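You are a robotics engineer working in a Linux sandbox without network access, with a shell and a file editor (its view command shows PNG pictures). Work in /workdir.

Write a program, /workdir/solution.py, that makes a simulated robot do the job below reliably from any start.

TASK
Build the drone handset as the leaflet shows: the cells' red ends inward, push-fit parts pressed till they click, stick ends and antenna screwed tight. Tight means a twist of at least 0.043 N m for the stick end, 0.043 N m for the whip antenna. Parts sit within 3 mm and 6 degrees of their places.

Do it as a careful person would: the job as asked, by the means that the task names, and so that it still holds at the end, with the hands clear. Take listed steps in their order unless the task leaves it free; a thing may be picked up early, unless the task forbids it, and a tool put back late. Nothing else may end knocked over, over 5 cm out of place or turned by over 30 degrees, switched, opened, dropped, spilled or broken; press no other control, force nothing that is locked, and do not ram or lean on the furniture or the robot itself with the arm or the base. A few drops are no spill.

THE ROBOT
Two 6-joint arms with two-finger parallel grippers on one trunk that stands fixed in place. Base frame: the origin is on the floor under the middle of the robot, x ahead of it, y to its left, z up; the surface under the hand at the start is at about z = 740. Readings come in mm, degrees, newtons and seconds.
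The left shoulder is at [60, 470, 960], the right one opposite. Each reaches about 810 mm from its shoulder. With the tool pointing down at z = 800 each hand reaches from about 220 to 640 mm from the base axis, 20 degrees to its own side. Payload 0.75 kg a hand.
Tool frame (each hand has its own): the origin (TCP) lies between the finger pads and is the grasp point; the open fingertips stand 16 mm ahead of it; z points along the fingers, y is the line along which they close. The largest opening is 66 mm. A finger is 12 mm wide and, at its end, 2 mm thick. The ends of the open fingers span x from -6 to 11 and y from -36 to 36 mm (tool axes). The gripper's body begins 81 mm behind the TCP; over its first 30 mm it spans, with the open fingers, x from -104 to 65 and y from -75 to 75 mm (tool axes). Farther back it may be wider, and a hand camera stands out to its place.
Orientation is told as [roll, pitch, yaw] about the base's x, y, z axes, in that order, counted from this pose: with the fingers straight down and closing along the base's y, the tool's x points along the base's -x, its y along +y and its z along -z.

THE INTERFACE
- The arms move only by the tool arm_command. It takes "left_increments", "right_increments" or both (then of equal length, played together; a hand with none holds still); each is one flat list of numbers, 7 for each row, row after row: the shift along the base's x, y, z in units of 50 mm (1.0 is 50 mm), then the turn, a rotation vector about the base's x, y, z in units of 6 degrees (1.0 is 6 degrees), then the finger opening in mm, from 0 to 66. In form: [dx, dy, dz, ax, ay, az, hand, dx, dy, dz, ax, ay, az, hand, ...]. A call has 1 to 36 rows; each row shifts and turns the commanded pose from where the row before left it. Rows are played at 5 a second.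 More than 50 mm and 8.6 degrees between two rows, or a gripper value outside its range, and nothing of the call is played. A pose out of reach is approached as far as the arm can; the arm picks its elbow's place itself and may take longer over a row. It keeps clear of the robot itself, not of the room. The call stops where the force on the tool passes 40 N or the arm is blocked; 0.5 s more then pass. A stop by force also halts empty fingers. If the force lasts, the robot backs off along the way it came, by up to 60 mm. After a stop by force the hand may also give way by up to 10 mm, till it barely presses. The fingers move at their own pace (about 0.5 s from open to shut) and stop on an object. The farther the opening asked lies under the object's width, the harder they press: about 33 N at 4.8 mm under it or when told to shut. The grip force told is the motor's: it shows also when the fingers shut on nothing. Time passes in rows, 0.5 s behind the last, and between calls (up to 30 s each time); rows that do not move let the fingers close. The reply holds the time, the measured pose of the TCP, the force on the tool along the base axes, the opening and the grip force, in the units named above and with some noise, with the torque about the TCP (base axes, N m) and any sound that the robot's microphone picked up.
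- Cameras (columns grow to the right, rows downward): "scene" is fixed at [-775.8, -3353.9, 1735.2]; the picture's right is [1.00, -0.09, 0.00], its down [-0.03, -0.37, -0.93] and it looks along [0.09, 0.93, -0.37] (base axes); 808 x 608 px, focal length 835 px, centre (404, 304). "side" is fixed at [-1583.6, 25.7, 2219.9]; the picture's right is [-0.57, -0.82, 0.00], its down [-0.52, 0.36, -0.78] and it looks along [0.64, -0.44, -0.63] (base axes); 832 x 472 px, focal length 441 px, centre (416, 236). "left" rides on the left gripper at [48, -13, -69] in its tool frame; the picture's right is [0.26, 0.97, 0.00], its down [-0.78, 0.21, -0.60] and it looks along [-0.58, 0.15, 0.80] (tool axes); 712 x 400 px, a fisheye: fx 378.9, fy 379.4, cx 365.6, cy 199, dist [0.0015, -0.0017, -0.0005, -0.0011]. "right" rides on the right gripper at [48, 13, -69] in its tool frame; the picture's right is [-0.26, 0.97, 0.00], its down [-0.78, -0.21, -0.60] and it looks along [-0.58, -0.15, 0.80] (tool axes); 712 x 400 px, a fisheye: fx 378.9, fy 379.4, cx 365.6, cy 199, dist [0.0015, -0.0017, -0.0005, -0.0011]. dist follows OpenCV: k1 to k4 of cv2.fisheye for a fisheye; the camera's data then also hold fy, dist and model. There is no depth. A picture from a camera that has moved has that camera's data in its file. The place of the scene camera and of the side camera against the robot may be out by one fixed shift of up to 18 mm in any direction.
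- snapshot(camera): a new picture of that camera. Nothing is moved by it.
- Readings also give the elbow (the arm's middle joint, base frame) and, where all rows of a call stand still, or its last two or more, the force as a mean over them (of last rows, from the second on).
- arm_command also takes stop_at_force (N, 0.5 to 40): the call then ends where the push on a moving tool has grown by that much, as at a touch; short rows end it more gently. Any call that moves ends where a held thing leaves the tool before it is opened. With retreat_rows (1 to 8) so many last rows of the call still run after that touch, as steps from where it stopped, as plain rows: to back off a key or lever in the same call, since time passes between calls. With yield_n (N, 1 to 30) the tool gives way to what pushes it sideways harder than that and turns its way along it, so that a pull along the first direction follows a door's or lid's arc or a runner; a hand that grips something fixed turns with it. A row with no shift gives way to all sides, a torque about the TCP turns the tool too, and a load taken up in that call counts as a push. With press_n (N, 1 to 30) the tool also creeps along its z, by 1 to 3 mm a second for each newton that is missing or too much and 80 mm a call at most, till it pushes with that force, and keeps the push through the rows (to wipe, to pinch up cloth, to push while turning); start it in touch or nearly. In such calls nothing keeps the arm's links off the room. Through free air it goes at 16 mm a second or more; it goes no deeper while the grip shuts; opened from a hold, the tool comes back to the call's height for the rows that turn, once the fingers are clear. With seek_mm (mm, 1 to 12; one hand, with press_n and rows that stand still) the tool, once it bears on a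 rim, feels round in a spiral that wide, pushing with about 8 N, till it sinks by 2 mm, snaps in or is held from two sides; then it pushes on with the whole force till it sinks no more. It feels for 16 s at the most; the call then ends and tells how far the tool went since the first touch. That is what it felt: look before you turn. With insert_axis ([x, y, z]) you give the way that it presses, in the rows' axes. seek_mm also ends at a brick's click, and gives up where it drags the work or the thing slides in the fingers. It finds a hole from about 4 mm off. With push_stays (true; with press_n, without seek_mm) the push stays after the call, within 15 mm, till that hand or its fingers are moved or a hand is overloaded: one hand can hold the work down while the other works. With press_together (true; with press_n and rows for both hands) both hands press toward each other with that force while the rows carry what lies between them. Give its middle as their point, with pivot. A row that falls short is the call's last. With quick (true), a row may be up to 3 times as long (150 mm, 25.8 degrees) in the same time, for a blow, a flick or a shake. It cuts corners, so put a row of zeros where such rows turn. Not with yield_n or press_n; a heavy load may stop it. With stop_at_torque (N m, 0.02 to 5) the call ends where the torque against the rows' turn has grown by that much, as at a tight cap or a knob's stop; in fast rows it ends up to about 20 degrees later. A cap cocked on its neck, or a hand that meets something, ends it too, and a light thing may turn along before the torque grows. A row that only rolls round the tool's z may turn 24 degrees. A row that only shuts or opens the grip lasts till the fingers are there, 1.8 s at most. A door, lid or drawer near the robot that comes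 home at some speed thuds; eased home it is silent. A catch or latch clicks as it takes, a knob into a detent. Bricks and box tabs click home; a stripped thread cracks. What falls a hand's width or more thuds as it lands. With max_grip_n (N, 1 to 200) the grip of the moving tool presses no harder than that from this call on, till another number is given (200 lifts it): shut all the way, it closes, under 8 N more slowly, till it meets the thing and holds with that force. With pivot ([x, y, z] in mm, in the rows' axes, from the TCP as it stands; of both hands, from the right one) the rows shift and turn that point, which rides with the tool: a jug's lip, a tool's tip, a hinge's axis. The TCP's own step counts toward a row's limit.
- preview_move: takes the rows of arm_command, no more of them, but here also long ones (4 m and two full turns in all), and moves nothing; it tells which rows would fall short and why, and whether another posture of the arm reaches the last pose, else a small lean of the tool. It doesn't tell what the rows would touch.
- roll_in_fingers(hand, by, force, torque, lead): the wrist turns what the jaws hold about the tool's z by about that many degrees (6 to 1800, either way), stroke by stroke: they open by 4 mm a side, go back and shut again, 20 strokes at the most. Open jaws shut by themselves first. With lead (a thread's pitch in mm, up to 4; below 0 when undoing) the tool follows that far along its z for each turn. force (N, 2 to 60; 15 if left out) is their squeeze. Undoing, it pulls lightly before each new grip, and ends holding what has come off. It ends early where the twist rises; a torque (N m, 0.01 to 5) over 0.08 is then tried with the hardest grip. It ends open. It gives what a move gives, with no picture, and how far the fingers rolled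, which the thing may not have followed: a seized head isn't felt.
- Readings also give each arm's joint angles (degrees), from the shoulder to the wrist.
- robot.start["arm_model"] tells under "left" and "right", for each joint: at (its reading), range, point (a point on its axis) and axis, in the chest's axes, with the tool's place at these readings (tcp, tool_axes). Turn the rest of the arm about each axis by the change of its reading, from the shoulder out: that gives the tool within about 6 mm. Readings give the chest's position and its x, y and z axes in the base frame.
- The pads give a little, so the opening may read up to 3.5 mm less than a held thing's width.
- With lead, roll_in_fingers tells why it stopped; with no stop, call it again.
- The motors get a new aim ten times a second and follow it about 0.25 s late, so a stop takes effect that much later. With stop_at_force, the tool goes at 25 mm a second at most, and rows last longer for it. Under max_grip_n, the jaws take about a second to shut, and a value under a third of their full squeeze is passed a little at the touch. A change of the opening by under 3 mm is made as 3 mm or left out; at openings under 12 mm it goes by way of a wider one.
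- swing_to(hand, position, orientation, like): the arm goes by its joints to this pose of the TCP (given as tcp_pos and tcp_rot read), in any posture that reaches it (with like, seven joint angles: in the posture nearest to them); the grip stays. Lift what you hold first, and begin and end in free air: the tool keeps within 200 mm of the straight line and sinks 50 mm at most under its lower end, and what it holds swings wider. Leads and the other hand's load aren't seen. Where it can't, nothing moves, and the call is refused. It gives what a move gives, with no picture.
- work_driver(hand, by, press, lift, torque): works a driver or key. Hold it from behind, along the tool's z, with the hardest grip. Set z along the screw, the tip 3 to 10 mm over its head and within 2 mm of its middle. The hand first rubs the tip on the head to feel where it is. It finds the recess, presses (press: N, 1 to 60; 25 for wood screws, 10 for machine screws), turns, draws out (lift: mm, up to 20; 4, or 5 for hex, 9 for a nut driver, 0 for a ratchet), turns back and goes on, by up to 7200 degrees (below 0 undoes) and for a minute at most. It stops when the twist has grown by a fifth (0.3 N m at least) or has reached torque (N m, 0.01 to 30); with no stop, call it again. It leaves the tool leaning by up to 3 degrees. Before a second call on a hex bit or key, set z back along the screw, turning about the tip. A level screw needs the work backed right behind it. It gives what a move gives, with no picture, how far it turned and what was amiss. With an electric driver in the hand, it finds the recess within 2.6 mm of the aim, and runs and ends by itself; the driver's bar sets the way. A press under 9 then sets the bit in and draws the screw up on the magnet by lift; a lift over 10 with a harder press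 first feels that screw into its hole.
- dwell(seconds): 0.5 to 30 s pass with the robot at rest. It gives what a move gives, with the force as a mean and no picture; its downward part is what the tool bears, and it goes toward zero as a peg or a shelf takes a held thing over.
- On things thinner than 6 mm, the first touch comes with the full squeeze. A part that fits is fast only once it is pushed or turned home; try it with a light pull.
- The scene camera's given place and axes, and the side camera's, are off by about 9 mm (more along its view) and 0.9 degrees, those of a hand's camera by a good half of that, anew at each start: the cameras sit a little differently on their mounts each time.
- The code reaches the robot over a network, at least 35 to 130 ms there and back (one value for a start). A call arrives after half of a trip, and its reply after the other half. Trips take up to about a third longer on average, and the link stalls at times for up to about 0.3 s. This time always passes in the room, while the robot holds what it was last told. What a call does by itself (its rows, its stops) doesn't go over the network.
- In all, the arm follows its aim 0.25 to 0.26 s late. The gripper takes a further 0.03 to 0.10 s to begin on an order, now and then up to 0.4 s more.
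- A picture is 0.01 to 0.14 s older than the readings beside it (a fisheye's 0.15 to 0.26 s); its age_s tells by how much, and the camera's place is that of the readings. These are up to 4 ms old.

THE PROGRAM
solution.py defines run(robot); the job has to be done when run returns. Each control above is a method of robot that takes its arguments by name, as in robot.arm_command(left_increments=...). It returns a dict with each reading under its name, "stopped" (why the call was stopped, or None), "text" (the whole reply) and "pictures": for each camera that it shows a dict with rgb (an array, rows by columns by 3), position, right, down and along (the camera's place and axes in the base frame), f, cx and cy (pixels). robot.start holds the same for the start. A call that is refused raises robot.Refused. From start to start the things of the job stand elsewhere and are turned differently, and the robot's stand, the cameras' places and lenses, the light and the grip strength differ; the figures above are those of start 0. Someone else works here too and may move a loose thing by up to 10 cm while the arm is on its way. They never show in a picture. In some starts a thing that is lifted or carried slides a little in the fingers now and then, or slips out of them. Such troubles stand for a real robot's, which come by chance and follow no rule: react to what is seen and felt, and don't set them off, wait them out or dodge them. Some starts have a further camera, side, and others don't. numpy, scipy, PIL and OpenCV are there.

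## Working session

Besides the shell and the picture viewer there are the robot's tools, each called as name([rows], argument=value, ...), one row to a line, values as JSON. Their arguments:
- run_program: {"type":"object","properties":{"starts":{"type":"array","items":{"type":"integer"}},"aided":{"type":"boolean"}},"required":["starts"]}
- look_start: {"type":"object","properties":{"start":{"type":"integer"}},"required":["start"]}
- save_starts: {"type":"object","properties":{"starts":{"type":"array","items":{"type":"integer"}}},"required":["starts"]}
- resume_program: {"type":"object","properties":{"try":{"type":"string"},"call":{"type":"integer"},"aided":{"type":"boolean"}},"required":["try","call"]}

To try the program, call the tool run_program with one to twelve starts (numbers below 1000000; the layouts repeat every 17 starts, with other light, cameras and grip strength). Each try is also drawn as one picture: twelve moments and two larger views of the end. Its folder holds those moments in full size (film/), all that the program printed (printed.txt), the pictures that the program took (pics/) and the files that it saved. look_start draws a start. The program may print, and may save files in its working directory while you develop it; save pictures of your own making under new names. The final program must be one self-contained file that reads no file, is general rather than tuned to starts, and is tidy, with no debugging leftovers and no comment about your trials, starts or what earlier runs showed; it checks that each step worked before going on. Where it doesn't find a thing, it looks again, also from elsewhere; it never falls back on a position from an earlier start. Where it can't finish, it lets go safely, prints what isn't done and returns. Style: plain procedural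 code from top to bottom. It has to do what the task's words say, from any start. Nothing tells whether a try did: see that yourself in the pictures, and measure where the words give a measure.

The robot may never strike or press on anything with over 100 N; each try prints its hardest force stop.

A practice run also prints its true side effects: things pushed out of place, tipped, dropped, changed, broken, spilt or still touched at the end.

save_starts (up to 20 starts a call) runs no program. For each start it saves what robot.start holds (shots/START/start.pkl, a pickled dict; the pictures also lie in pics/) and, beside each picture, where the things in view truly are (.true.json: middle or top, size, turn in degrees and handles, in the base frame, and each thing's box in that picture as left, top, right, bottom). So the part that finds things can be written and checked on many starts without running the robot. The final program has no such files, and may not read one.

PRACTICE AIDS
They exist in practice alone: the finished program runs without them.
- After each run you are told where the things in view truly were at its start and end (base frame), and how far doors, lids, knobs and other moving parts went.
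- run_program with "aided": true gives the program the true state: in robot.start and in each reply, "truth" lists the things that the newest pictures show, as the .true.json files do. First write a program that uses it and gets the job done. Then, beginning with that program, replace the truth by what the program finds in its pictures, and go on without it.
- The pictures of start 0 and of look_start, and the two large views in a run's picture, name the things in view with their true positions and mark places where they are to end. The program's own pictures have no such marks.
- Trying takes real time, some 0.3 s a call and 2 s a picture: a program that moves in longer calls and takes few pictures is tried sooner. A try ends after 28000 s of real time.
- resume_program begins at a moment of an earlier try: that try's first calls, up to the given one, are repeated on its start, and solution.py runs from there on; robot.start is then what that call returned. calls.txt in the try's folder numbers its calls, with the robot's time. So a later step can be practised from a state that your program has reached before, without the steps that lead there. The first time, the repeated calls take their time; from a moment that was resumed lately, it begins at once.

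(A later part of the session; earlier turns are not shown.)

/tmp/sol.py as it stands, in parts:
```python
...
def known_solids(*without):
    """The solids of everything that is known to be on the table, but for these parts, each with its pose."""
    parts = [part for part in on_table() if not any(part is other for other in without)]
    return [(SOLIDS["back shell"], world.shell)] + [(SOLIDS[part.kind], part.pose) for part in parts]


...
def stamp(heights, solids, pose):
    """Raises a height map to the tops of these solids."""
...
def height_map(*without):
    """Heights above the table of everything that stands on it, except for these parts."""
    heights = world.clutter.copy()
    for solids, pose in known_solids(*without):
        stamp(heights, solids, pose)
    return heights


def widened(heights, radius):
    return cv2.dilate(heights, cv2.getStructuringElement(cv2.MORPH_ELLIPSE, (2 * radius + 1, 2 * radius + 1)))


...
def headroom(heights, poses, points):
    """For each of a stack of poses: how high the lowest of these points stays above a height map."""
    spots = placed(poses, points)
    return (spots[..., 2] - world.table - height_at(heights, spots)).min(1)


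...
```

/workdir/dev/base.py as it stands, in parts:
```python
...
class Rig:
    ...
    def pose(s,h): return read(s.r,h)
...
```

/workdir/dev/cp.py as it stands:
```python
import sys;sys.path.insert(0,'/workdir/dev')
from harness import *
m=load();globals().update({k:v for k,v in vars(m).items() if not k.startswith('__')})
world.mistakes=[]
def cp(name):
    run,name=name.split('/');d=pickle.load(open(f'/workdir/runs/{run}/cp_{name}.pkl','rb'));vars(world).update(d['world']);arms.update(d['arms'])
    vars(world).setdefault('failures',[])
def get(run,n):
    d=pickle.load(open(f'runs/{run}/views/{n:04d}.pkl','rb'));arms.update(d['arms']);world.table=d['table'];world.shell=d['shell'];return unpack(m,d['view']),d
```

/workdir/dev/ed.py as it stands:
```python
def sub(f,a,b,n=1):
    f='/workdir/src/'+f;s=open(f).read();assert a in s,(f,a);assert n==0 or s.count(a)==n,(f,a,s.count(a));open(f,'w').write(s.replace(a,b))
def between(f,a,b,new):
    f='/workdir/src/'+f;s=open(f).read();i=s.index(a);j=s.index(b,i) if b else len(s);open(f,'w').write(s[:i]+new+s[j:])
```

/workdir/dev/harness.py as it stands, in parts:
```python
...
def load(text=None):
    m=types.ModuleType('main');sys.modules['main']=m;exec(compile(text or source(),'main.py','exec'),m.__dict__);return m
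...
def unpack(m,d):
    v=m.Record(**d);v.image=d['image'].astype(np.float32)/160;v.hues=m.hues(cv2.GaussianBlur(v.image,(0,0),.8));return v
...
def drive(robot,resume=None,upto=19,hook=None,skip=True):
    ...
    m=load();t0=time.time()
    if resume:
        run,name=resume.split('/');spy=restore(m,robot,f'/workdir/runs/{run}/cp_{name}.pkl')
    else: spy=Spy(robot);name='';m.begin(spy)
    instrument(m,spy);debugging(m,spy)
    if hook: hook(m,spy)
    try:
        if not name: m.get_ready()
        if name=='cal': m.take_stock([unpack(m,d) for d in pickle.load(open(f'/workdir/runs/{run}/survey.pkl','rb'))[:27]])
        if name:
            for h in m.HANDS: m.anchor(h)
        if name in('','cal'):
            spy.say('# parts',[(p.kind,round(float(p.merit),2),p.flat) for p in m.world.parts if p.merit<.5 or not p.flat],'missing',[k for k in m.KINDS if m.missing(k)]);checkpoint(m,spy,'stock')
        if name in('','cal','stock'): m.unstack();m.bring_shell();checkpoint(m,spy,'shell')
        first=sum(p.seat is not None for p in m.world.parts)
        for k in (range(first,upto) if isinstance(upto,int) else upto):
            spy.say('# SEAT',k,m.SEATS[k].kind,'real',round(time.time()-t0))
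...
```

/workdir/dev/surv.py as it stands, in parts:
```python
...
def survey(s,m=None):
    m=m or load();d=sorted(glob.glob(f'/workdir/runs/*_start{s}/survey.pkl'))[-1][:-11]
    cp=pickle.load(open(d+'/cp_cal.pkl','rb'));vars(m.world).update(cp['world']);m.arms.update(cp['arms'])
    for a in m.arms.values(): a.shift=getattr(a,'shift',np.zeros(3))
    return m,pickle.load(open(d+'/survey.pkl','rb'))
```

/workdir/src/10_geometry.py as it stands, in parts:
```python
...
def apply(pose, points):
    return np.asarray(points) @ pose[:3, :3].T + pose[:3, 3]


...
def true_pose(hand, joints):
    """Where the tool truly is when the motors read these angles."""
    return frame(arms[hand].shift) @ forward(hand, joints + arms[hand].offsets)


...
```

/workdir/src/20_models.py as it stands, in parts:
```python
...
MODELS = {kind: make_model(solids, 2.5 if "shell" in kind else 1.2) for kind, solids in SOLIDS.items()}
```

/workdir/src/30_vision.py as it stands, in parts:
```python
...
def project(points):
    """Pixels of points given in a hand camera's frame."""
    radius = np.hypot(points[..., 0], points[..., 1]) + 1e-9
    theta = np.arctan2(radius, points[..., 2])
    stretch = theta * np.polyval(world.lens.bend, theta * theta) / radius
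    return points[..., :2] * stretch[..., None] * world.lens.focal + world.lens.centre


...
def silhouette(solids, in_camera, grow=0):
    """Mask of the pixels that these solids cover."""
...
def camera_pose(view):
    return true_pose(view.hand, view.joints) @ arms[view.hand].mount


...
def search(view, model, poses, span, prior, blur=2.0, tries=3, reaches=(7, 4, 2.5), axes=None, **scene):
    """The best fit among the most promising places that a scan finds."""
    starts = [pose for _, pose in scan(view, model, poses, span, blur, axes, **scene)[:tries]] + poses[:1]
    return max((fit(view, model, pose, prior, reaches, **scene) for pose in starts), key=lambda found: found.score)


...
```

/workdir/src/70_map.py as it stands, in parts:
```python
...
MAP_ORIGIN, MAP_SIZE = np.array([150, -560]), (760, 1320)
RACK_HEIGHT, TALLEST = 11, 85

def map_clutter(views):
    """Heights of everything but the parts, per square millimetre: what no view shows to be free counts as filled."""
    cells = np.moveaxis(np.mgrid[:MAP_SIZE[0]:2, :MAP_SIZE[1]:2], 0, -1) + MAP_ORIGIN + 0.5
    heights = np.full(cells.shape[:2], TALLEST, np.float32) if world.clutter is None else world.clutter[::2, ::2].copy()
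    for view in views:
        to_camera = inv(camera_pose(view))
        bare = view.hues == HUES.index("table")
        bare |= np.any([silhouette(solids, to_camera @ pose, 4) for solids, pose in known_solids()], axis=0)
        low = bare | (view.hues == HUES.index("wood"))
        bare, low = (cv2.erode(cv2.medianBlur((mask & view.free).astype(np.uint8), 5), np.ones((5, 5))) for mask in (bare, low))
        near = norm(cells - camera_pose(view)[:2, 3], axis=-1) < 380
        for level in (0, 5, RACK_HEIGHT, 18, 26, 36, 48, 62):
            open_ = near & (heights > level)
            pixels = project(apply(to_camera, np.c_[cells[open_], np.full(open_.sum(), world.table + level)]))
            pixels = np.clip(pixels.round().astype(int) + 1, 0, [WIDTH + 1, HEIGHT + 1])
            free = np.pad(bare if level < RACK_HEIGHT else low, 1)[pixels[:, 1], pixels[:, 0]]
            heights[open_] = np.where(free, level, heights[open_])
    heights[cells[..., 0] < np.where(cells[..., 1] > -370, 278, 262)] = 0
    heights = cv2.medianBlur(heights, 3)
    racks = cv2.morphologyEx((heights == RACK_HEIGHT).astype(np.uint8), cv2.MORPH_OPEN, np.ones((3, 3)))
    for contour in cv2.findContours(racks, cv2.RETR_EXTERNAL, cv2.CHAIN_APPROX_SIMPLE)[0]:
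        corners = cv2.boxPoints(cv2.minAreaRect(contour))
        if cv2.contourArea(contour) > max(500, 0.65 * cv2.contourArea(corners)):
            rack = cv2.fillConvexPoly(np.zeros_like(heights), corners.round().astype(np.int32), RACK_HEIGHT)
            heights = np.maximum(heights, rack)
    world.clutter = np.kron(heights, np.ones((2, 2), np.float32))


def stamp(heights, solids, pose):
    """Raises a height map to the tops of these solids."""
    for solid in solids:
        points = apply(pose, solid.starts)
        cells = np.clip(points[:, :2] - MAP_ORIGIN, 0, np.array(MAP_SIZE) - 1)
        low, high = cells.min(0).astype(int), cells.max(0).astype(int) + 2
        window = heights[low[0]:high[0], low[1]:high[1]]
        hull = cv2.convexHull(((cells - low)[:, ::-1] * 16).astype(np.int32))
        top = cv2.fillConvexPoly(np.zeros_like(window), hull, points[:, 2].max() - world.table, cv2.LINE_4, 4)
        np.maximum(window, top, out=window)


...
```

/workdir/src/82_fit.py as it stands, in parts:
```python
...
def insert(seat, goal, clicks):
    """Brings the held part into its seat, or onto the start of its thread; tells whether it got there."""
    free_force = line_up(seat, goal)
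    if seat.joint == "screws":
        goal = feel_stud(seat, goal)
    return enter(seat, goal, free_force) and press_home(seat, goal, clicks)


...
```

```bash
cd /workdir && cat > dev/clicks.py <<'E'
import glob,re,sys,collections
R=collections.defaultdict(list)
for f in sorted(glob.glob('runs/04[0-9]_start*/trace.txt')+glob.glob('runs/05[0-9]_start*/trace.txt')):
    kind=None;w=None;last=None
    for l in open(f):
        if '# SEAT' in l: kind=re.search(r'SEAT \d+ (.*) real',l)[1]
        if '# gripped' in l: w=l.split()[-1]
        if '# pressed' in l: last=l.split()[3]
        m=re.search(r'# home (\d) (\d)',l)
        if m and kind in sys.argv[1:]: R[kind].append(f"{f.split('/')[1].replace('_start',':')}/w{w}/e{m[1]}/{last if m[2]!='0' else 'NO'}")
for k,v in R.items(): print(k,' '.join(v))
E
python3 dev/clicks.py "front shell" "radio module" display fan; grep -n "front shell" src/25_parts.py | cut -c1-250;  grep -n '"front shell"' -A12 src/20_models.py | cut -c1-200 | head -30
```

```text
display 043:10/w38/e0/19 043:11/w38/e0/19 043:12/w26.1/e0/19 043:6/w26.1/e0/19 043:7/w38/e0/19 043:8/w38/e0/19 043:9/w38/e0/19 044:10/w38/e0/19 044:11/w38/e0/19 044:14/w26.1/e0/19 044:15/w38/e0/13 044:16/w38/e0/19 044:6/w26.1/e0/23 044:8/w38/e0/19 044:9/w38/e0/19
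radio module 043:10/w28/e0/23 043:11/w28/e0/19 043:6/w28/e0/19 043:7/w28/e0/23 043:8/w28/e0/23 043:9/w28/e0/19 044:10/w28/e0/19 044:11/w28/e0/13 044:14/w28/e0/NO 044:14/w28/e1/NO 044:14/w28/e2/NO 044:14/w28/e0/NO 044:14/w28/e1/NO 044:14/w28/e2/NO 044:14/w28/e0/NO 044:14/w28/e1/NO 044:14/w28/e2/NO 044:14/w28/e0/23 044:15/w28/e0/19 044:16/w28/e0/19 044:6/w28/e0/23 044:8/w28/e0/19 044:9/w28/e0/NO 044:9/w28/e1/23
fan 043:10/w22.6/e0/19 043:11/w22.6/e0/19 043:12/w22.6/e0/NO 043:12/w22.6/e1/NO 043:12/w22.6/e2/NO 043:12/w22.6/e0/NO 043:12/w22.6/e1/NO 043:12/w22.6/e2/NO 043:12/w22.6/e0/NO 043:12/w22.6/e1/NO 043:12/w22.6/e2/NO 043:6/w22.6/e0/19 043:7/w22.6/e0/19 043:8/w22.6/e0/13 043:9/w22.6/e0/19 044:10/w22.6/e0/19 044:11/w22.6/e0/19 044:14/w22.6/e0/23 044:15/w22.6/e0/19 044:16/w22.6/e0/19 044:6/w22.6/e0/19 044:8/w22.6/e0/19 044:9/w22.6/e0/19
front shell 043:10/w14.4/e0/19 043:11/w14.4/e0/19 043:6/w14.4/e0/19 043:7/w14.4/e0/NO 043:7/w14.4/e1/19 043:8/w24/e0/19 043:9/w14.4/e0/19 044:10/w14.4/e0/19 044:11/w14.4/e0/19 044:14/w24/e0/NO 044:14/w24/e1/NO 044:14/w24/e2/NO 044:14/w14.4/e0/19 044:15/w14.4/e0/19 044:16/w14.4/e0/NO 044:16/w14.4/e1/19 044:8/w24/e0/23 044:9/w14.4/e0/19
21:    "front shell": describe("white", 17000, 1, (0, 24, 26), (14.4, 24), 21.5),
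57:         + [seat("front shell", 0, 0, 18.1, 9.5, "clicks", hover=22)]
150:    "front shell": front_shell_solids(),
151-    "main board": board_solids(),
152-    "display": [box(0, 0, 38, 26.1, 0, 21.2, WHITE), box(0, 0, 35.5, 23.6, 21.2, 21.3, BLACK),
153-                box(0, 0, 32.2, 19.3, 21.2, 21.4, SKY)],
154-    "radio module": [box(0, 0, 28, 24, 0, 10, STEEL)] + [rod(*p, 1, 10, 13.6, GOLD) for p in quadrants(8.1, 8.1)],
155-    "fan": [box(0, 0, 22.6, 22.6, 0, 8, (0.16, 0.16, 0.16)), rod(0, 0, 4.1, 8, 8.1, CHARCOAL)],
156-    "cell": moved([rod(0, 0, 8.6, -32.2, 20.4, (0.15, 0.6, 0.28)), rod(0, 0, 8.6, 20.4, 32.1, RED)],
157-                  frame((0, 0, 9), 90 * Y)),
158-    "speaker": [rod(0, 0, 13, 0, 10.9, STEEL), rod(0, 0, 11.4, 10.9, 11, BLACK)],
159-    "switch": [box(0, 0, 13.7, 13.7, 0, 22.6, YELLOW), box(0, 0, 14, 14, 22.6, 25.3, STEEL),
160-               rod(0, 0, 3.1, 25.3, 32.3, STEEL), rod(0, 0, 1.2, 32.3, 47.5, STEEL, 1.8)],
161-    "gimbal": [box(0, 0, 45.8, 45.8, 0, 24, BLACK), rod(0, 0, 20.5, 24, 29.7, BLACK, edges=False),
162-               rod(0, 0, 20.6, 29.5, 29.8, STEEL), rod(0, 0, 18.6, 29.8, 29.9, BLACK),
```

```bash
cd /workdir && cat > dev/track.py <<'E'
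import sys,glob,pickle,numpy as np
run,name=sys.argv[1:3];last=None;ln=0
for f in sorted(glob.glob(f'runs/{run}/views/*.pkl')):
    T=pickle.load(open(f,'rb'))['truth'] or []
    cur=sorted((tuple(int(v) for v in t['centre']),int(t['tilt'])) for t in T if t['name'].endswith(name) and 'centre' in t)
    if cur:
        if len(sys.argv)>3:
            c=np.array(eval(sys.argv[3]));cur=[q for q in cur if np.linalg.norm(np.array(q[0][:2])-c)<70]
            if not cur: continue
        if cur!=last: print(ln,'->',f[-8:-4],cur)
        last=cur;ln=f[-8:-4]
E
python3 dev/track.py 044_start10 antenna | head -6; python3 dev/track.py 044_start15 antenna | head -6; python3 dev/track.py 044_start16 antenna | head -8;  python3 dev/track.py 044_start15 switch 380,-110 | head
```

```text
0 -> 0023 [((550, -257, 786), 0)]
0248 -> 0255 [((549, -257, 786), 0)]
0450 -> 0489 [((510, -236, 753), 101)]
1076 -> 1087 [((512, -234, 783), 98)]
1087 -> 1096 [((332, 77, 776), 0)]
1096 -> 1103 [((332, 78, 806), 0)]
0 -> 0004 [((363, -164, 747), 90)]
0466 -> 0473 [((365, -163, 779), 89)]
0473 -> 0605 [((386, -85, 759), 54)]
0798 -> 0805 [((387, -85, 791), 56)]
```

```bash
cd /workdir && ./tq 044_start10 449 490 | grep -v "pressed\|enter\|handset\|work" | head -44; python3 - <<'E'
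import pickle,glob
for run in ('044_start15','044_start16'):
    print(run,{t['name'] for f in sorted(glob.glob(f'/workdir/runs/{run}/views/*.pkl'))[::20] for t in pickle.load(open(f,'rb'))['truth'] or []})
E
```

```text
[449] [543.0,187.0,827.8] [-1.3,2.7,90.9] Fz 2.95 g 12.7 
[451] [542.9,186.0,790.1] [-1.6,3.1,91.3] Fz 3.23 g 12.7 
[452] # hover [-0.8 0.1 -0. 1.1 -1.4 3.2]
[453] [542.0,184.5,786.5] [-1.5,3.1,91.4] Fz 3.5 g 12.7 
[454] [538.0,186.9,781.1] [-0.9,2.7,91.4] Fz 0.3 g 12.7 
[455] [539.5,185.7,784.5] [-0.8,2.7,91.4] Fz 2.4 g 12.7 
[456] [540.3,185.2,783.1] [-1.1,2.9,91.4] Fz 1.8 g 12.7 
[457] [540.7,185.3,781.2] [-1.0,2.9,91.4] Fz 2.8 g 12.7 
[458] [540.9,185.3,781.0] [-1.0,2.9,91.4] Fz 3.5 g 12.7 
[459] [540.7,185.4,780.2] [-1.0,2.9,91.4] Fz 5.3 g 12.7 
[460] [540.8,185.4,779.7] [-1.0,2.9,91.4] Fz 6.1 g 12.7 
[462] [541.1,185.4,778.5] [-0.9,3.1,91.5] Fz 7.2 g 12.7 
[463] {'press_n': 6} [541.3,185.3,778.4] [-0.9,3.2,91.5] Fz 8.41 g 12.7 
[464] {'press_n': 13} [541.4,185.3,775.5] [-0.7,3.1,91.5] Fz 13.01 g 12.7 
[465] {'press_n': 13} [541.6,185.1,772.2] [-0.8,3.1,91.5] Fz 13.79 g 12.7 heard: snap
[466] # home 0 1 [ 0.2 0.2 0.2 0.5 -0.6 -0.4]
[467] {'max_grip_n': 200} [542.7,184.4,773.1] [-1.1,3.3,91.5] Fz -1.21 g 16.7 
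[468] [541.7,185.1,802.8] [-0.9,3.2,91.4] Fz -5.0 g 16.7 
[468] CHECKPOINT done8
[468] # SEAT 9 switch real 1552
[469] [293.1,447.7,971.0] [-1.6,-2.2,1.1] Fz 1.4 g 16.7 
[470] [475.4,-322.3,796.7] [-24.5,26.2,-31.2] Fz 8.53 g 66.0 
[471] # close switch 0.58 0.21 [ 2. -0.1 0.1 -0.2 1. -0.4] TRUE 430 -328 740 159 90
[472] [469.4,-322.8,792.0] [-21.7,24.9,-28.5] Fz 17.72 g 20.8 
[473] [460.3,-315.9,788.0] [-19.7,24.4,-26.1] Fz 29.9 g 20.8 
[474] [441.5,-327.1,757.2] [-23.1,25.5,-27.7] Fz 20.7 g 20.1 
[475] [443.1,-326.7,757.2] [-25.7,28.2,-28.3] Fz 13.4 g 19.8 
[476] [465.5,-340.1,763.2] [-25.2,26.4,-29.4] Fz 3.8 g 20.8 
[477] [449.5,-329.7,757.9] [-25.6,26.6,-29.9] Fz -5.8 g 20.8 
[478] [449.6,-329.1,758.9] [-25.5,26.4,-30.0] Fz -1.35 g 3.1 
[478] # gripped [-0.4 -0.4 0.2 -0.7 -0. -2.6] 3.1 6.2
[479] [450.4,-329.1,788.9] [-25.6,26.6,-30.0] Fz -5.39 g 3.1 
[480] # hand switch 0.35 [-0.1 0.1 -1.7 0.1 1.8 0.1] TRUE 430 -327 769 -44 94
[481] [332.5,40.8,792.9] [-3.6,-59.2,112.0] Fz 4.28 g 3.1 
[482] [332.4,41.1,783.5] [-3.7,-59.3,111.7] Fz 4.5 g 3.1 
[483] {'press_n': 3} [333.6,43.5,783.2] [-4.2,-59.7,112.1] Fz 8.19 g 3.1 
[484] # placed [ 0.4 0.4 -0.2 -0.2 2.7 2.9]
[485] {'max_grip_n': 200} [333.7,43.6,783.3] [-4.1,-59.7,112.1] Fz -1.34 g 16.1 
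[486] [341.6,16.0,796.8] [-4.1,-59.4,112.1] Fz -6.5 g 16.1 
[487] [291.4,-450.8,970.7] [-0.9,-1.0,4.0] Fz 1.3 g 16.1 
[488] [328.4,52.2,810.1] [-0.9,-2.4,-71.2] Fz 2.37 g 66.0 
[489] # close switch 0.52 0.31 [-0.1 -0.1 22.6 5.9 0.4 0.2] TRUE 335 52 740 -47 0
[490] [333.0,46.7,811.0] [-1.6,-2.1,-48.7] Fz 1.79 g 66.0 
044_start15 {'display', 'trim knob', 'toggle switch', 'stick gimbal', 'cooling fan', 'stick end', 'main board', 'round cell', 'round speaker', 'radio module'}
044_start16 {'display', 'trim knob', 'toggle switch', 'stick gimbal', 'cooling fan', 'stick end', 'main board', 'round cell', 'round speaker', 'radio module'}
```

```bash
cd /workdir && cat > /tmp/t.py <<'E'
import sys;sys.path.insert(0,'dev')
from cp import *
cp('044_start10/done8')
L=pickle.load(open('runs/044_start10/log.pkl','rb'))
a=[p for p in world.parts if p.kind=='antenna'][0];top=apply(a.pose,MODELS['antenna'].points[MODELS['antenna'].points[:,2].argmax()]);print(top,a.pose[:3,2:].T)
for n,name,kw,r in L:
    if 470<=n<=477:
        j=np.array(r['right_joint angles'])[[0,1,3,4,5,6]];T=true_pose('right',j)
        print(n,apply(inv(T),top).round(),apply(inv(T),top-30*Z).round(),r['right_ft_force'],headroom(widened(height_map(),8),T[None],BODY_POINTS))
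print(BODY_POINTS.shape)
E
python3 /tmp/t.py; grep -n "antenna" src/20_models.py src/25_parts.py | cut -c1-220; python3 -c "
import cv2,numpy as np,glob
a=cv2.imread(glob.glob('/workdir/runs/044_start10/dbg/0471*')[0]);cv2.imwrite('/tmp/m.jpg',cv2.resize(a,None,fx=.7,fy=.7))"
```

```text
[ 553.66 -256.41  823.24] [[  -0.      0.      1.  ]
 [ 550.14 -257.16  751.24]]
470 [-12.  74. -74.] [-26.  86. -50.] [-7.4, -2.6, 10.2] [-11.65]
472 [-19.  77. -78.] [-32.  87. -53.] [7.6, 0.9, 17.5] [-11.47]
473 [-31.  73. -84.] [-44.  83. -59.] [7.7, 5.8, 29.9] [-0.36]
474 [ -24.   73. -125.] [ -37.   85. -101.] [8.3, 5.9, 20.7] [33.94]
475 [ -18.   67. -129.] [ -33.   79. -105.] [-21.4, -2.4, 13.4] [28.08]
476 [   2.   77. -111.] [-11.  89. -87.] [-12.4, -3.0, 3.8] [8.77]
477 [ -12.   70. -122.] [-25.  83. -99.] [13.3, 3.4, -5.8] [19.93]
(126, 3)
src/20_models.py:112:    """The back shell: origin on the table under its middle, x along its long side, y toward the antenna."""
src/20_models.py:167:    "antenna": [rod(0, 0, 6.3, 0, 12, GOLD), rod(0, 0, 5.5, 12, 67, BLACK), rod(0, 0, 5.5, 67, 72, BLACK, 3.7)],
src/25_parts.py:35:    "antenna": describe("dark", 450, 0, (0, 0, 30), (10.9, 10.9), 32, (Z, X)),
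src/25_parts.py:60:         + [seat("antenna", 0, 57, 38.8, 6.8, "screws", thread=1260)])
```

```bash
cd /workdir && cat > /tmp/t.py <<'E'
import sys;sys.path.insert(0,'dev')
from cp import *
for run in ('044_start15','044_start16','044_start14','044_start9','044_start8','044_start11'):
  cp(run+'/stock')
  L=pickle.load(open(f'runs/{run}/log.pkl','rb'))
  a=[p for p in world.parts if p.kind=='antenna'][0];H=np.zeros(MAP_SIZE,np.float32);stamp(H,SOLIDS['antenna'],a.pose);H=widened(H,6);print(run,a.pose[:3,3].round())
  out=[]
  for n,name,kw,r in L:
    h=kw.get('hand') or ('right' if 'right_increments' in kw else 'left')
    j=np.array(r[h+'_joint angles'])[[0,1,3,4,5,6]];T=true_pose(h,j)
    d=headroom(H,T[None],BODY_POINTS)[0]
    if d<3: out.append((n,round(d),round(norm(r[h+'_ft_force']))))
  print(out[:12])
E
python3 /tmp/t.py; ./tq 044_start16 1046 1067 | grep -v "pressed\|enter\|handset\|work" | head -44
```

```text
044_start15 [ 494. -234.  751.]
[(563, 1, 13), (564, 1, 2), (565, 1, 3), (1179, -36, 9)]
044_start16 [ 501. -147.  752.]
[]
044_start14 [ 494. -283.  750.]
[]
044_start9 [ 503. -270.  751.]
[]
044_start8 [ 565. -294.  750.]
[]
044_start11 [ 492. -203.  751.]
[]
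[1046] [481.3,-137.5,824.1] [0.5,-27.2,-51.1] Fz 1.68 g 66.0 
[1047] # close antenna 0.54 0.49 [-0. -0.1 -0. -3.5 5.2 -0.5] TRUE 
[1048] [490.5,-141.6,801.7] [1.5,-27.0,-51.8] Fz 2.84 g 25.2 
[1049] [490.3,-143.3,800.5] [1.3,-27.0,-51.7] Fz 1.3 g 25.2 
[1050] [494.6,-146.9,790.4] [1.5,-27.0,-51.8] Fz 3.0 g 25.2 
[1051] [494.7,-147.2,790.0] [1.5,-27.1,-51.8] Fz 3.39 g 10.4 
[1051] # gripped [ 0. 0.4 0.2 0.7 0.5 -0.9] 10.4 10.9
[1052] [494.6,-146.8,819.6] [1.7,-26.8,-52.0] Fz -5.4 g 10.4 
[1053] # hand antenna 0.28 [-0. -0. -0. 0. -0. 0.] TRUE 
[1054] [353.4,94.2,796.1] [5.2,-28.9,51.1] Fz 2.9 g 10.4 
[1055] [353.2,93.6,784.0] [5.2,-28.8,51.2] Fz 3.8 g 10.4 
[1056] {'press_n': 3} [354.3,95.9,783.1] [5.3,-29.6,51.2] Fz 6.17 g 10.4 
[1057] # placed [-0.4 -0.3 -0.1 1.2 -2.5 1.6]
[1058] {'max_grip_n': 200} [353.8,96.2,783.5] [5.5,-29.5,50.9] Fz -1.35 g 23.2 
[1059] [346.7,82.5,809.0] [5.4,-29.2,50.9] Fz -5.2 g 23.2 
[1060] [293.9,-447.4,971.2] [2.8,0.6,-5.2] Fz 1.1 g 23.2 
[1061] [348.8,110.0,827.8] [-1.9,1.3,-43.1] Fz 2.12 g 65.6 
[1062] # close antenna 0.65 0.24 [ 0.3 -0.2 0. 4.6 -4.2 0.6] TRUE 
[1063] [358.2,117.1,801.5] [-2.0,1.0,-42.6] Fz 5.25 g 25.6 
[1064] [352.7,115.5,799.9] [-2.0,1.4,-43.0] Fz 1.7 g 25.6 
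[1065] [353.5,114.7,788.0] [-2.0,1.1,-42.9] Fz 3.1 g 25.6 
[1066] [354.1,115.6,787.8] [-1.7,1.1,-43.1] Fz 2.9 g 0.0 
[1066] # gripped [-0.2 0. 0.2 -0.2 0.3 -0.3] 0.0 10.9
[1067] [353.2,116.8,786.0] [-1.7,1.5,-43.0] Fz 2.0 g 25.0 
[1067] # TROUBLE the fingers did not close on the antenna
```

```bash
cd /workdir && ./tq 044_start15 526 546 | grep -v "pressed\|enter\|handset\|work" | head -44; echo; ./tq 044_start9 449 469 | grep -v "pressed\|enter\|handset\|work" | head -44;  echo; ./tq 044_start9 505 516 | grep -v "pressed\|enter\|handset\|work" | head -44
```

```text
[526] [377.4,-88.6,763.1] [-4.6,-49.5,-86.7] Fz 5.8 g 28.1 
[527] [374.6,-90.4,763.2] [-4.7,-49.4,-86.7] Fz 4.6 g 28.1 
[528] [376.0,-90.2,762.6] [-4.9,-49.4,-86.5] Fz 5.0 g 28.1 
[529] [376.1,-90.5,762.6] [-4.5,-49.4,-87.1] Fz 4.95 g 12.9 
[529] # gripped [ 0. 0.3 0.3 -1.6 0.7 0.6] 12.9 13.7
[530] [376.0,-89.9,791.1] [-4.4,-49.2,-87.4] Fz -7.55 g 12.9 
[531] # hand switch 0.1 [0. 0. 0. 0. 0. 0.] TRUE 476 -325 740 -160 90
[532] [346.9,99.1,779.4] [2.2,43.2,45.8] Fz 3.51 g 12.9 
[533] [347.2,98.3,768.2] [1.9,43.3,45.8] Fz 3.6 g 12.9 
[534] {'press_n': 3} [346.4,98.6,760.8] [1.9,43.4,45.8] Fz 4.71 g 12.9 
[535] {'press_n': 3} [346.7,98.2,760.9] [1.7,43.5,45.7] Fz 7.24 g 12.9 
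[536] # placed [-0.4 -0.1 -0.1 -0.6 -0.7 -3.8]
[537] {'max_grip_n': 200} [347.0,98.2,760.7] [1.6,43.4,45.7] Fz -2.42 g 25.9 
[538] [362.3,113.0,783.8] [1.6,43.2,45.8] Fz -4.9 g 25.9 
[539] [335.8,92.2,807.5] [-1.5,1.5,-44.7] Fz 2.98 g 65.9 
[540] # close switch 0.25 -0.08 [ 0.1 0. -0.8 1.7 3.2 0.3] TRUE 495 174 746 91 0
[541] [335.2,96.2,780.5] [-1.3,1.7,-45.5] Fz 2.8 g 27.8 
[542] [336.0,96.5,769.8] [-1.1,1.6,-45.6] Fz 5.3 g 27.8 
[543] [336.1,95.4,769.8] [-1.1,1.7,-45.4] Fz 8.6 g 28.1 
[544] [336.9,94.2,770.1] [-1.2,1.6,-45.4] Fz 10.7 g 27.8 
[545] [338.6,92.8,769.8] [-1.3,1.3,-45.2] Fz 9.42 g 0.0 
[545] # gripped [-0. -0.6 -0.3 -4.7 -0.1 -2.8] 0.0 13.7
[546] [335.5,89.6,770.0] [-1.4,1.3,-45.6] Fz 8.98 g 28.1 
[546] # TROUBLE the fingers did not close on the switch

[449] [293.2,449.9,970.0] [0.3,0.4,1.2] Fz 2.5 g 66.1 
[450] [298.6,-88.9,792.8] [-26.2,28.4,-132.1] Fz 3.24 g 66.1 
[451] # close switch 0.61 0.58 [-0.5 0.2 0.1 -0.3 -0.9 -1.5] TRUE 291 -39 740 64 90
[452] [297.0,-69.5,769.6] [-25.8,28.5,-131.5] Fz 4.94 g 20.0 
[453] [296.7,-62.4,761.2] [-25.8,28.4,-131.3] Fz 5.0 g 20.0 
[454] [296.2,-59.7,762.4] [-25.8,28.7,-131.3] Fz 4.86 g 3.1 
[454] # gripped [-0.2 0.1 -0.8 2.4 -0.9 -1. ] 3.1 6.2
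[455] [296.8,-59.0,792.9] [-25.8,28.9,-131.2] Fz -6.97 g 3.1 
[456] # hand switch 0.45 [-0.5 2.8 -0. 4.6 -1. 0.6] TRUE 293 -35 769 -129 92
[457] [345.5,100.4,802.9] [-1.5,-62.8,98.4] Fz 5.2 g 3.1 
[458] [346.4,101.7,792.7] [-1.7,-63.1,98.3] Fz 7.6 g 3.1 
[459] {'press_n': 3} [347.0,102.7,792.8] [-1.9,-63.2,98.5] Fz 8.01 g 3.1 
[460] # placed [-0.6 -0.2 -0.1 0.6 -2.6 5.4]
[461] {'max_grip_n': 200} [347.0,102.5,792.7] [-2.3,-63.1,99.0] Fz -2.51 g 16.0 
[462] [350.1,74.6,804.9] [-2.7,-62.7,99.4] Fz -6.4 g 16.0 
[463] [290.8,-444.2,971.1] [3.3,-2.8,-0.9] Fz 2.1 g 16.0 
[464] [336.4,121.0,809.0] [0.0,0.6,-76.7] Fz 1.8 g 66.1 
[465] # close switch 0.25 0.17 [ -0.2 0. -11.6 5.5 1.2 -0.1] TRUE 333 124 740 -56 0
[466] [333.8,125.9,781.3] [-0.1,0.2,-88.4] Fz 3.25 g 28.1 
[467] [335.3,126.0,767.6] [0.2,0.3,-88.0] Fz 2.7 g 28.1 
[468] [334.6,126.8,767.3] [0.0,0.5,-88.0] Fz 2.96 g 17.8 
[468] # gripped [-0.1 0.1 -0.1 1.1 0.8 -0.3] 17.8 13.7
[469] [334.9,126.4,767.3] [0.1,0.4,-88.0] Fz -0.91 g 27.9 
[469] # TROUBLE the fingers did not close on the switch

[505] [502.3,211.5,805.3] [0.4,-0.3,1.0] Fz -5.2 g 16.7 
[505] CHECKPOINT done9
[505] # SEAT 10 switch real 1848
[506] [293.4,449.5,968.5] [0.3,0.2,1.9] Fz 0.1 g 16.7 
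[507] [460.4,-316.9,799.0] [8.4,1.2,178.9] Fz 2.41 g 66.1 
[508] # close switch 0.57 0.15 [ 0.4 -0. -0. 0.5 -0.4 0.3] TRUE 476 -331 740 -179 90
[509] [461.2,-320.5,772.5] [8.5,1.4,179.7] Fz 3.1 g 20.0 
[510] [459.6,-321.4,769.9] [8.6,1.1,179.6] Fz 3.4 g 20.0 
[511] [463.0,-321.4,770.9] [8.9,0.9,179.4] Fz 2.2 g 20.0 
[512] [464.5,-320.8,773.4] [9.0,0.7,179.1] Fz 2.4 g 20.0 
[513] [463.9,-319.5,773.3] [9.0,0.7,179.2] Fz -2.4 g 20.0 
[514] [463.2,-320.8,765.3] [8.3,2.2,179.8] Fz 14.1 g 20.3 
[515] [463.2,-321.2,765.2] [8.2,2.9,-179.8] Fz 18.9 g 20.3 
[516] [462.3,-332.7,756.3] [8.3,2.7,179.3] Fz 15.2 g 19.1 
[516] # TROUBLE the fingers did not get round the switch
```

```bash
cd /workdir && ./tq 044_start15 464 526 | grep  "#" | grep -v "pressed\|enter\|handset\|work" | head -44; ./tq 044_start15 473 479;  sed -n 30,33p src/25_parts.py; python3 - <<'E'
import cv2,numpy as np,glob
fs=[glob.glob(f'runs/044_start15/dbg/{n}*')[0] for n in ('0473','0531','0540','0605')]+sorted(glob.glob('runs/044_start15/dbg/052*close*'))[-1:]+sorted(glob.glob('runs/044_start15/dbg/048*close*'))[-1:];print(fs)
ims=[cv2.resize(cv2.imread(f)[0:800,250:1250],None,fx=.5,fy=.5) for f in fs]
while len(ims)<6: ims.append(ims[0]*0)
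cv2.imwrite('/tmp/m.jpg',np.vstack([np.hstack(ims[:3]),np.hstack(ims[3:])]))
E
```

```text
[466] # close switch 0.61 0.33 [ 0.8 0.1 0.1 0.1 -0.2 -0.5] TRUE 363 -164 740 -110 90
[471] # gripped [-0. -0.2 0.2 0.1 -0.6 0.4] 12.9 13.7
[473] # hand switch 0.82 [-0.1 0. -0.4 -0.1 -0.2 -0.3] TRUE 365 -163 772 -147 89
[477] # placed [ 0.3 0.5 0.2 -2.5 0.8 1.7]
[482] # close switch 0.47 0.3 [ 0.2 -0.1 -2.9 1.5 -1.2 -0.3] TRUE 364 41 740 -83 0
[486] # gripped [-0. -0.1 -0. -1.2 -0.9 0.2] 12.9 13.7
[488] # hand switch 0.73 [-0. -0.4 -0.1 -0.1 -0.1 0.2] TRUE 363 41 770 -83 0
[492] # hover [ 0. 0.6 -0. 0.3 -0.8 0.6]
[503] # SEAT 9 switch real 1915
[506] # close switch 0.7 0.25 [ 0.7 -0. 0.2 0.6 0.3 -0.9] TRUE 476 -325 740 -160 90
[510] # gripped [ 0.3 -0.1 -0. 0.2 -1.4 0.9] 12.9 13.7
[512] # hand switch 0.75 [-0.1 0.1 0. -0.4 -0.1 -0.8] TRUE 476 -325 740 -160 90
[516] # placed [-0.2 0.2 -0.3 9.7 3.4 -0.5]
[521] # close switch 0.29 -0.02 [ -4.3 0. -0.1 0.2 -0.8 -11. ] TRUE 476 -325 740 -160 90
[523] # close switch 0.32 -0.02 [ 0.5 0.4 0. 0.2 -0.6 0.7] TRUE 476 -325 740 -160 90
[473] # hand switch 0.82 [-0.1 0. -0.4 -0.1 -0.2 -0.3] TRUE 365 -163 772 -147 89
[474] [367.3,31.7,784.9] [4.4,-62.0,96.5] Fz 4.66 g 12.9 
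[475] [368.4,32.7,773.5] [4.6,-61.8,96.3] Fz 5.4 g 12.9 
[476] {'press_n': 3} [369.9,34.8,771.8] [4.1,-62.6,96.7] Fz 7.7 g 12.9 
[476] # pressed 3 -inf 1.82
[477] # placed [ 0.3 0.5 0.2 -2.5 0.8 1.7]
[478] {'max_grip_n': 200} [369.9,34.1,771.0] [3.7,-62.3,97.2] Fz -1.8 g 25.9 
[479] [375.5,6.7,785.1] [3.8,-62.3,97.0] Fz -7.1 g 25.9 
    "switch": describe("yellow", 400, 4, (0, 0, 15), (13.7, 13.7), 11.5, (X, Z),
                       [((0, 0, z), axis, width) for z, width in ((6, 13.7), (33, 6.2)) for axis in (X, Y)]
                       + [((0, 0, 23.7), Z, 47.5)]),
    "knob": describe("blue", 330, 0, (0, 0, 8), (17, 17), 4, (Z, X)),
['runs/044_start15/dbg/0473_hand.jpg', 'runs/044_start15/dbg/0531_hand.jpg', 'runs/044_start15/dbg/0540_close.jpg', 'runs/044_start15/dbg/0605_close.jpg', 'runs/044_start15/dbg/0523_close.jpg', 'runs/044_start15/dbg/0482_close.jpg']
```

View /tmp/m.jpg

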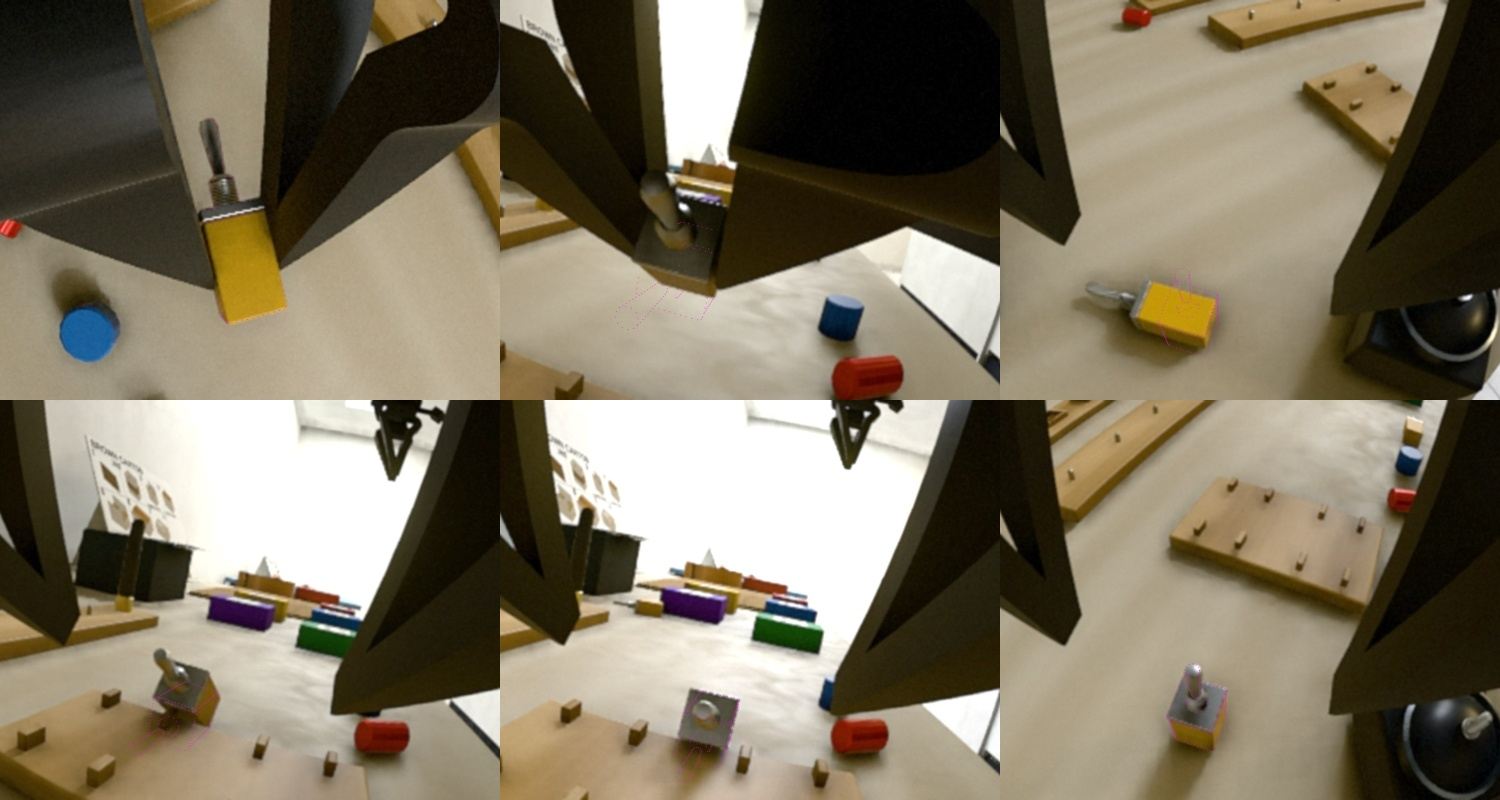

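```bash
cd /workdir && ./tq 044_start15 513 520; cat > /tmp/t.py <<'E'
import sys;sys.path.insert(0,'dev')
from cp import *
ims=[]
for run in ('044_start15/stock','044_start15/done8','044_start9/stock','044_start16/stock','044_start14/stock','044_start10/stock'):
    cp(run)
    H=height_map() if len(ims)<2 else world.clutter
    ims.append(cv2.applyColorMap(np.clip(H*8,0,255).astype(np.uint8),cv2.COLORMAP_JET)[100:600,100:800][::-1,::-1])
cv2.imwrite('/tmp/m.jpg',np.vstack([np.hstack(ims[k:k+2]) for k in (0,2,4)]))
E
python3 /tmp/t.py
```

```text
[513] [368.9,-94.7,771.8] [1.6,1.2,90.1] Fz 2.68 g 12.9 
[514] [370.1,-93.7,766.3] [1.4,1.0,90.3] Fz 12.3 g 12.9 
[515] {'press_n': 3} [370.5,-92.8,766.4] [1.4,1.0,90.4] Fz 6.72 g 12.9 
[515] # pressed 3 -inf -0.09
[516] # placed [-0.2 0.2 -0.3 9.7 3.4 -0.5]
[517] {'max_grip_n': 200} [370.6,-92.6,766.5] [1.4,1.0,90.4] Fz -2.06 g 25.9 
[518] [370.1,-93.0,798.5] [1.3,0.9,90.4] Fz -4.3 g 25.9 
[519] [292.0,-447.3,970.2] [0.4,2.2,-1.1] Fz 0.9 g 25.9 
[520] [375.7,-49.2,790.5] [-4.4,-49.6,-83.2] Fz 4.56 g 65.9 
```

View /tmp/m.jpg

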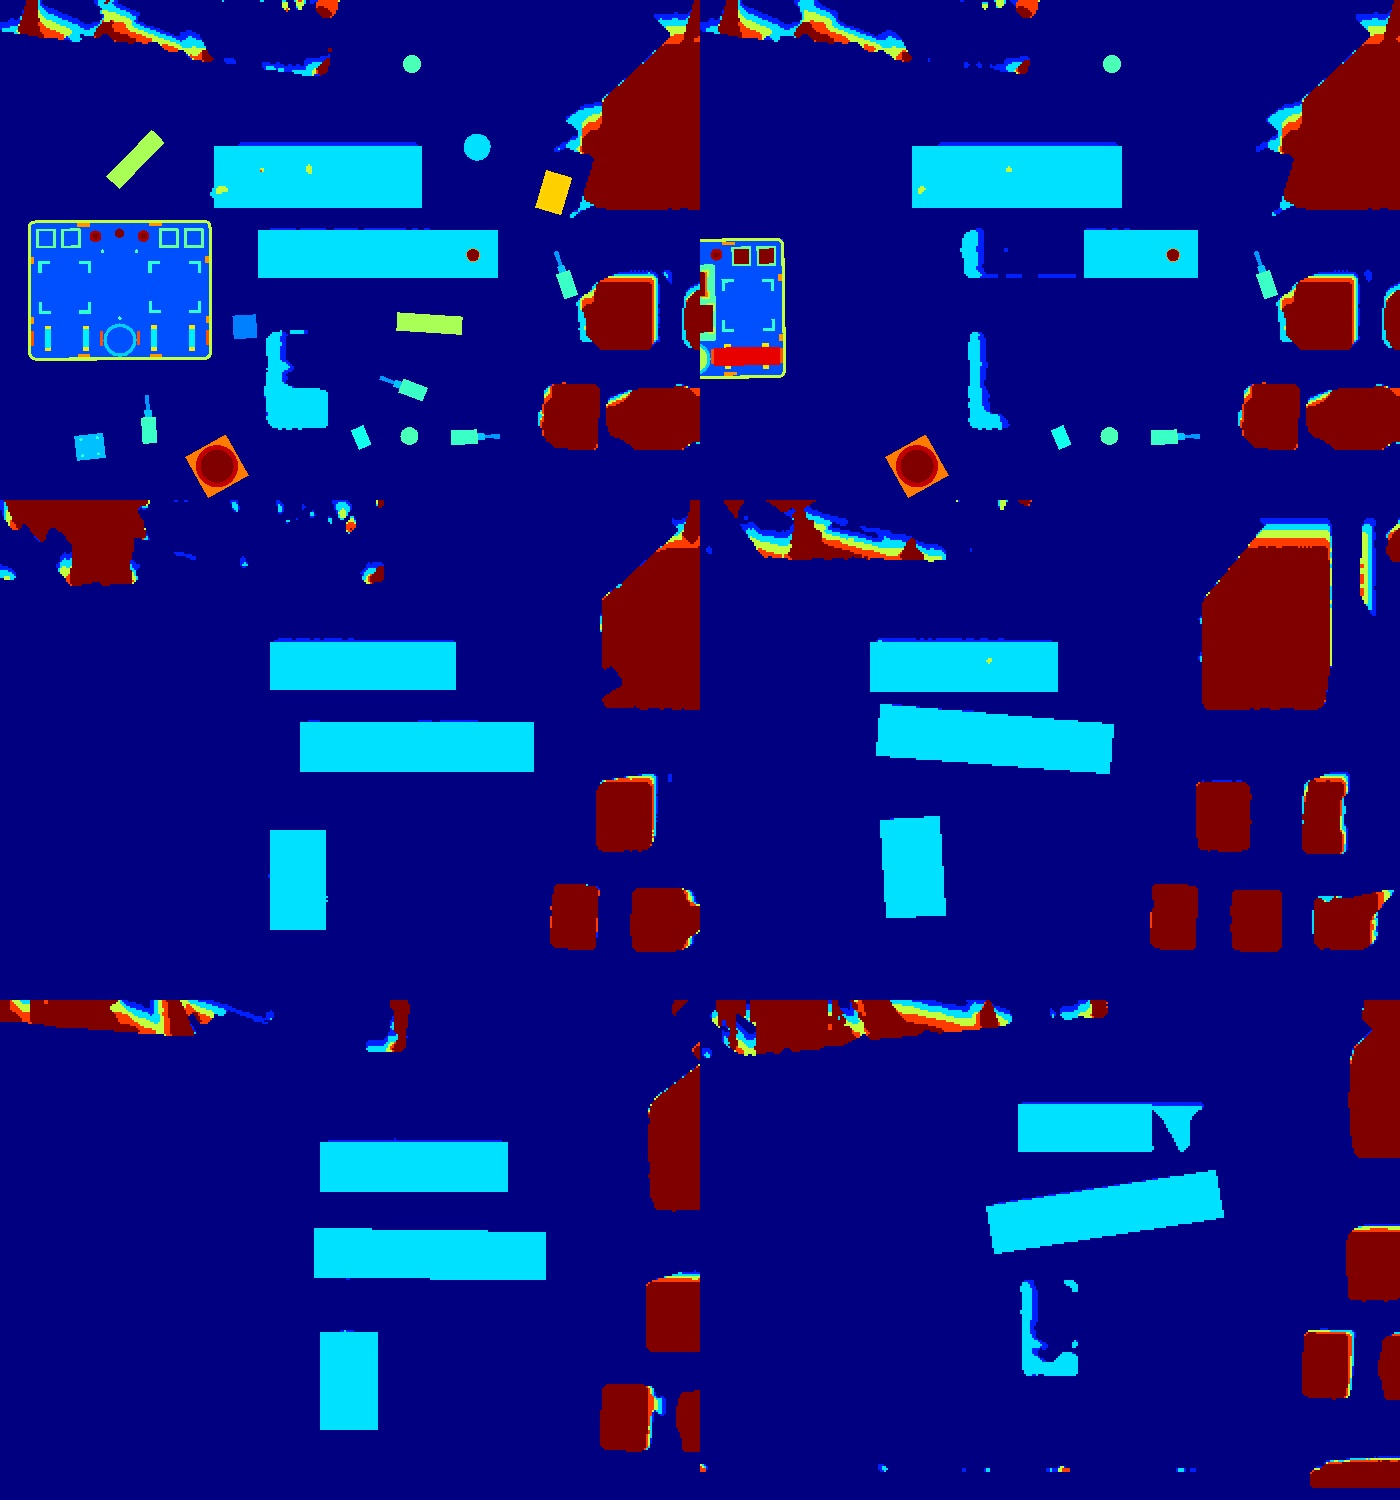

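```bash
cd /workdir && python3 - <<'E'
import sys;sys.path.insert(0,'dev')
from ed import *
between('70_map.py','def map_clutter','def stamp','''def seen_at(view, mask, cells, level):
    """What a mask over a view holds for the points this high above these places on the table; 0 outside the picture."""
    pixels = project(apply(inv(camera_pose(view)), np.c_[cells, np.full(len(cells), world.table + level)]))
    pixels = np.clip(pixels.round().astype(int) + 1, 0, [WIDTH + 1, HEIGHT + 1])
    return np.pad(mask, 1)[pixels[:, 1], pixels[:, 0]]


def map_racks(views, cells):
    """Heights of the wooden racks: the rectangles that most views, earlier ones included, show as wood from foot to top."""
    world.wood = np.clip(world.wood, -3, 3)
    for view in views:
        vote = view.free * (3 * (view.hues == HUES.index("wood")) - 2 * (view.hues == HUES.index("table"))) / 3
        near = norm(cells - camera_pose(view)[:2, 3], axis=-1) < 380
        world.wood[:, near] += [seen_at(view, vote, cells[near], level) for level in (1, RACK_HEIGHT - 1)]
    wood = cv2.morphologyEx((world.wood.min(0) > 0.5).astype(np.uint8), cv2.MORPH_OPEN, np.ones((7, 7)))
    heights = np.zeros(wood.shape, np.float32)
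    for contour in cv2.findContours(wood, cv2.RETR_EXTERNAL, cv2.CHAIN_APPROX_SIMPLE)[0]:
        corners = cv2.boxPoints(cv2.minAreaRect(contour))
        area = cv2.contourArea(contour)
        if area > 400 and cells[tuple(contour[0, 0, ::-1])][0] > 275:
            cv2.fillPoly(heights, [corners.round().astype(np.int32) if area > 0.65 * cv2.contourArea(corners) else contour],
                         RACK_HEIGHT)
    return heights


def map_clutter(views):
    """Heights of everything but the parts, per square millimetre: what no view shows to be free counts as filled."""
    cells = np.moveaxis(np.mgrid[:MAP_SIZE[0]:2, :MAP_SIZE[1]:2], 0, -1) + MAP_ORIGIN + 0.5
    if world.clutter is None:
        world.clutter, world.wood = np.full(MAP_SIZE, TALLEST, np.float32), np.zeros((2, *cells.shape[:2]))
    heights = world.clutter[::2, ::2].copy()
    for view in views:
        to_camera = inv(camera_pose(view))
        bare = view.hues == HUES.index("table")
        bare |= np.any([silhouette(solids, to_camera @ pose, 4) for solids, pose in known_solids()], axis=0)
        low = bare | (view.hues == HUES.index("wood"))
        bare, low = (cv2.erode(cv2.medianBlur((mask & view.free).astype(np.uint8), 5), np.ones((5, 5))) for mask in (bare, low))
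        near = norm(cells - camera_pose(view)[:2, 3], axis=-1) < 380
        for level in (0, 5, RACK_HEIGHT, 18, 26, 36, 48, 62):
            open_ = near & (heights > level)
            heights[open_] = np.where(seen_at(view, bare if level < RACK_HEIGHT else low, cells[open_], level), level, heights[open_])
    heights[cells[..., 0] < np.where(cells[..., 1] > -370, 278, 262)] = 0
    heights = np.maximum(cv2.medianBlur(heights, 3), map_racks(views, cells))
    world.clutter = np.kron(heights, np.ones((2, 2), np.float32))


''')
E
cat > dev/racks.py <<'E'
import sys;sys.path.insert(0,'dev')
from cp import *
ims=[]
for run in sys.argv[1:]:
    cp(run+'/stock');old=world.clutter.copy();world.clutter=None
    V=[unpack(m,d) for d in pickle.load(open(f'runs/{run}/survey.pkl','rb'))[:27]]
    map_clutter(V)
    im=cv2.applyColorMap(np.clip(world.clutter*8,0,255).astype(np.uint8),cv2.COLORMAP_JET);im[(old>=11)!=(world.clutter>=11)]//=2
    im=im[100:560,150:1200][::-1,::-1];im=cv2.resize(im,None,fx=.45,fy=.45,interpolation=cv2.INTER_AREA).copy();cv2.putText(im,run,(5,190),0,.5,(255,255,255));ims.append(im)
while len(ims)%3: ims.append(ims[0]*0)
cv2.imwrite('/tmp/m.jpg',np.vstack([np.hstack(ims[k:k+3]) for k in range(0,len(ims),3)]))
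E
time python3 dev/racks.py $(cd runs; ls -d 040_start* 043_start1[23] 043_start7 044_start*)
```

```text
real	1m7.739s
user	1m4.152s
sys	0m3.346s
```

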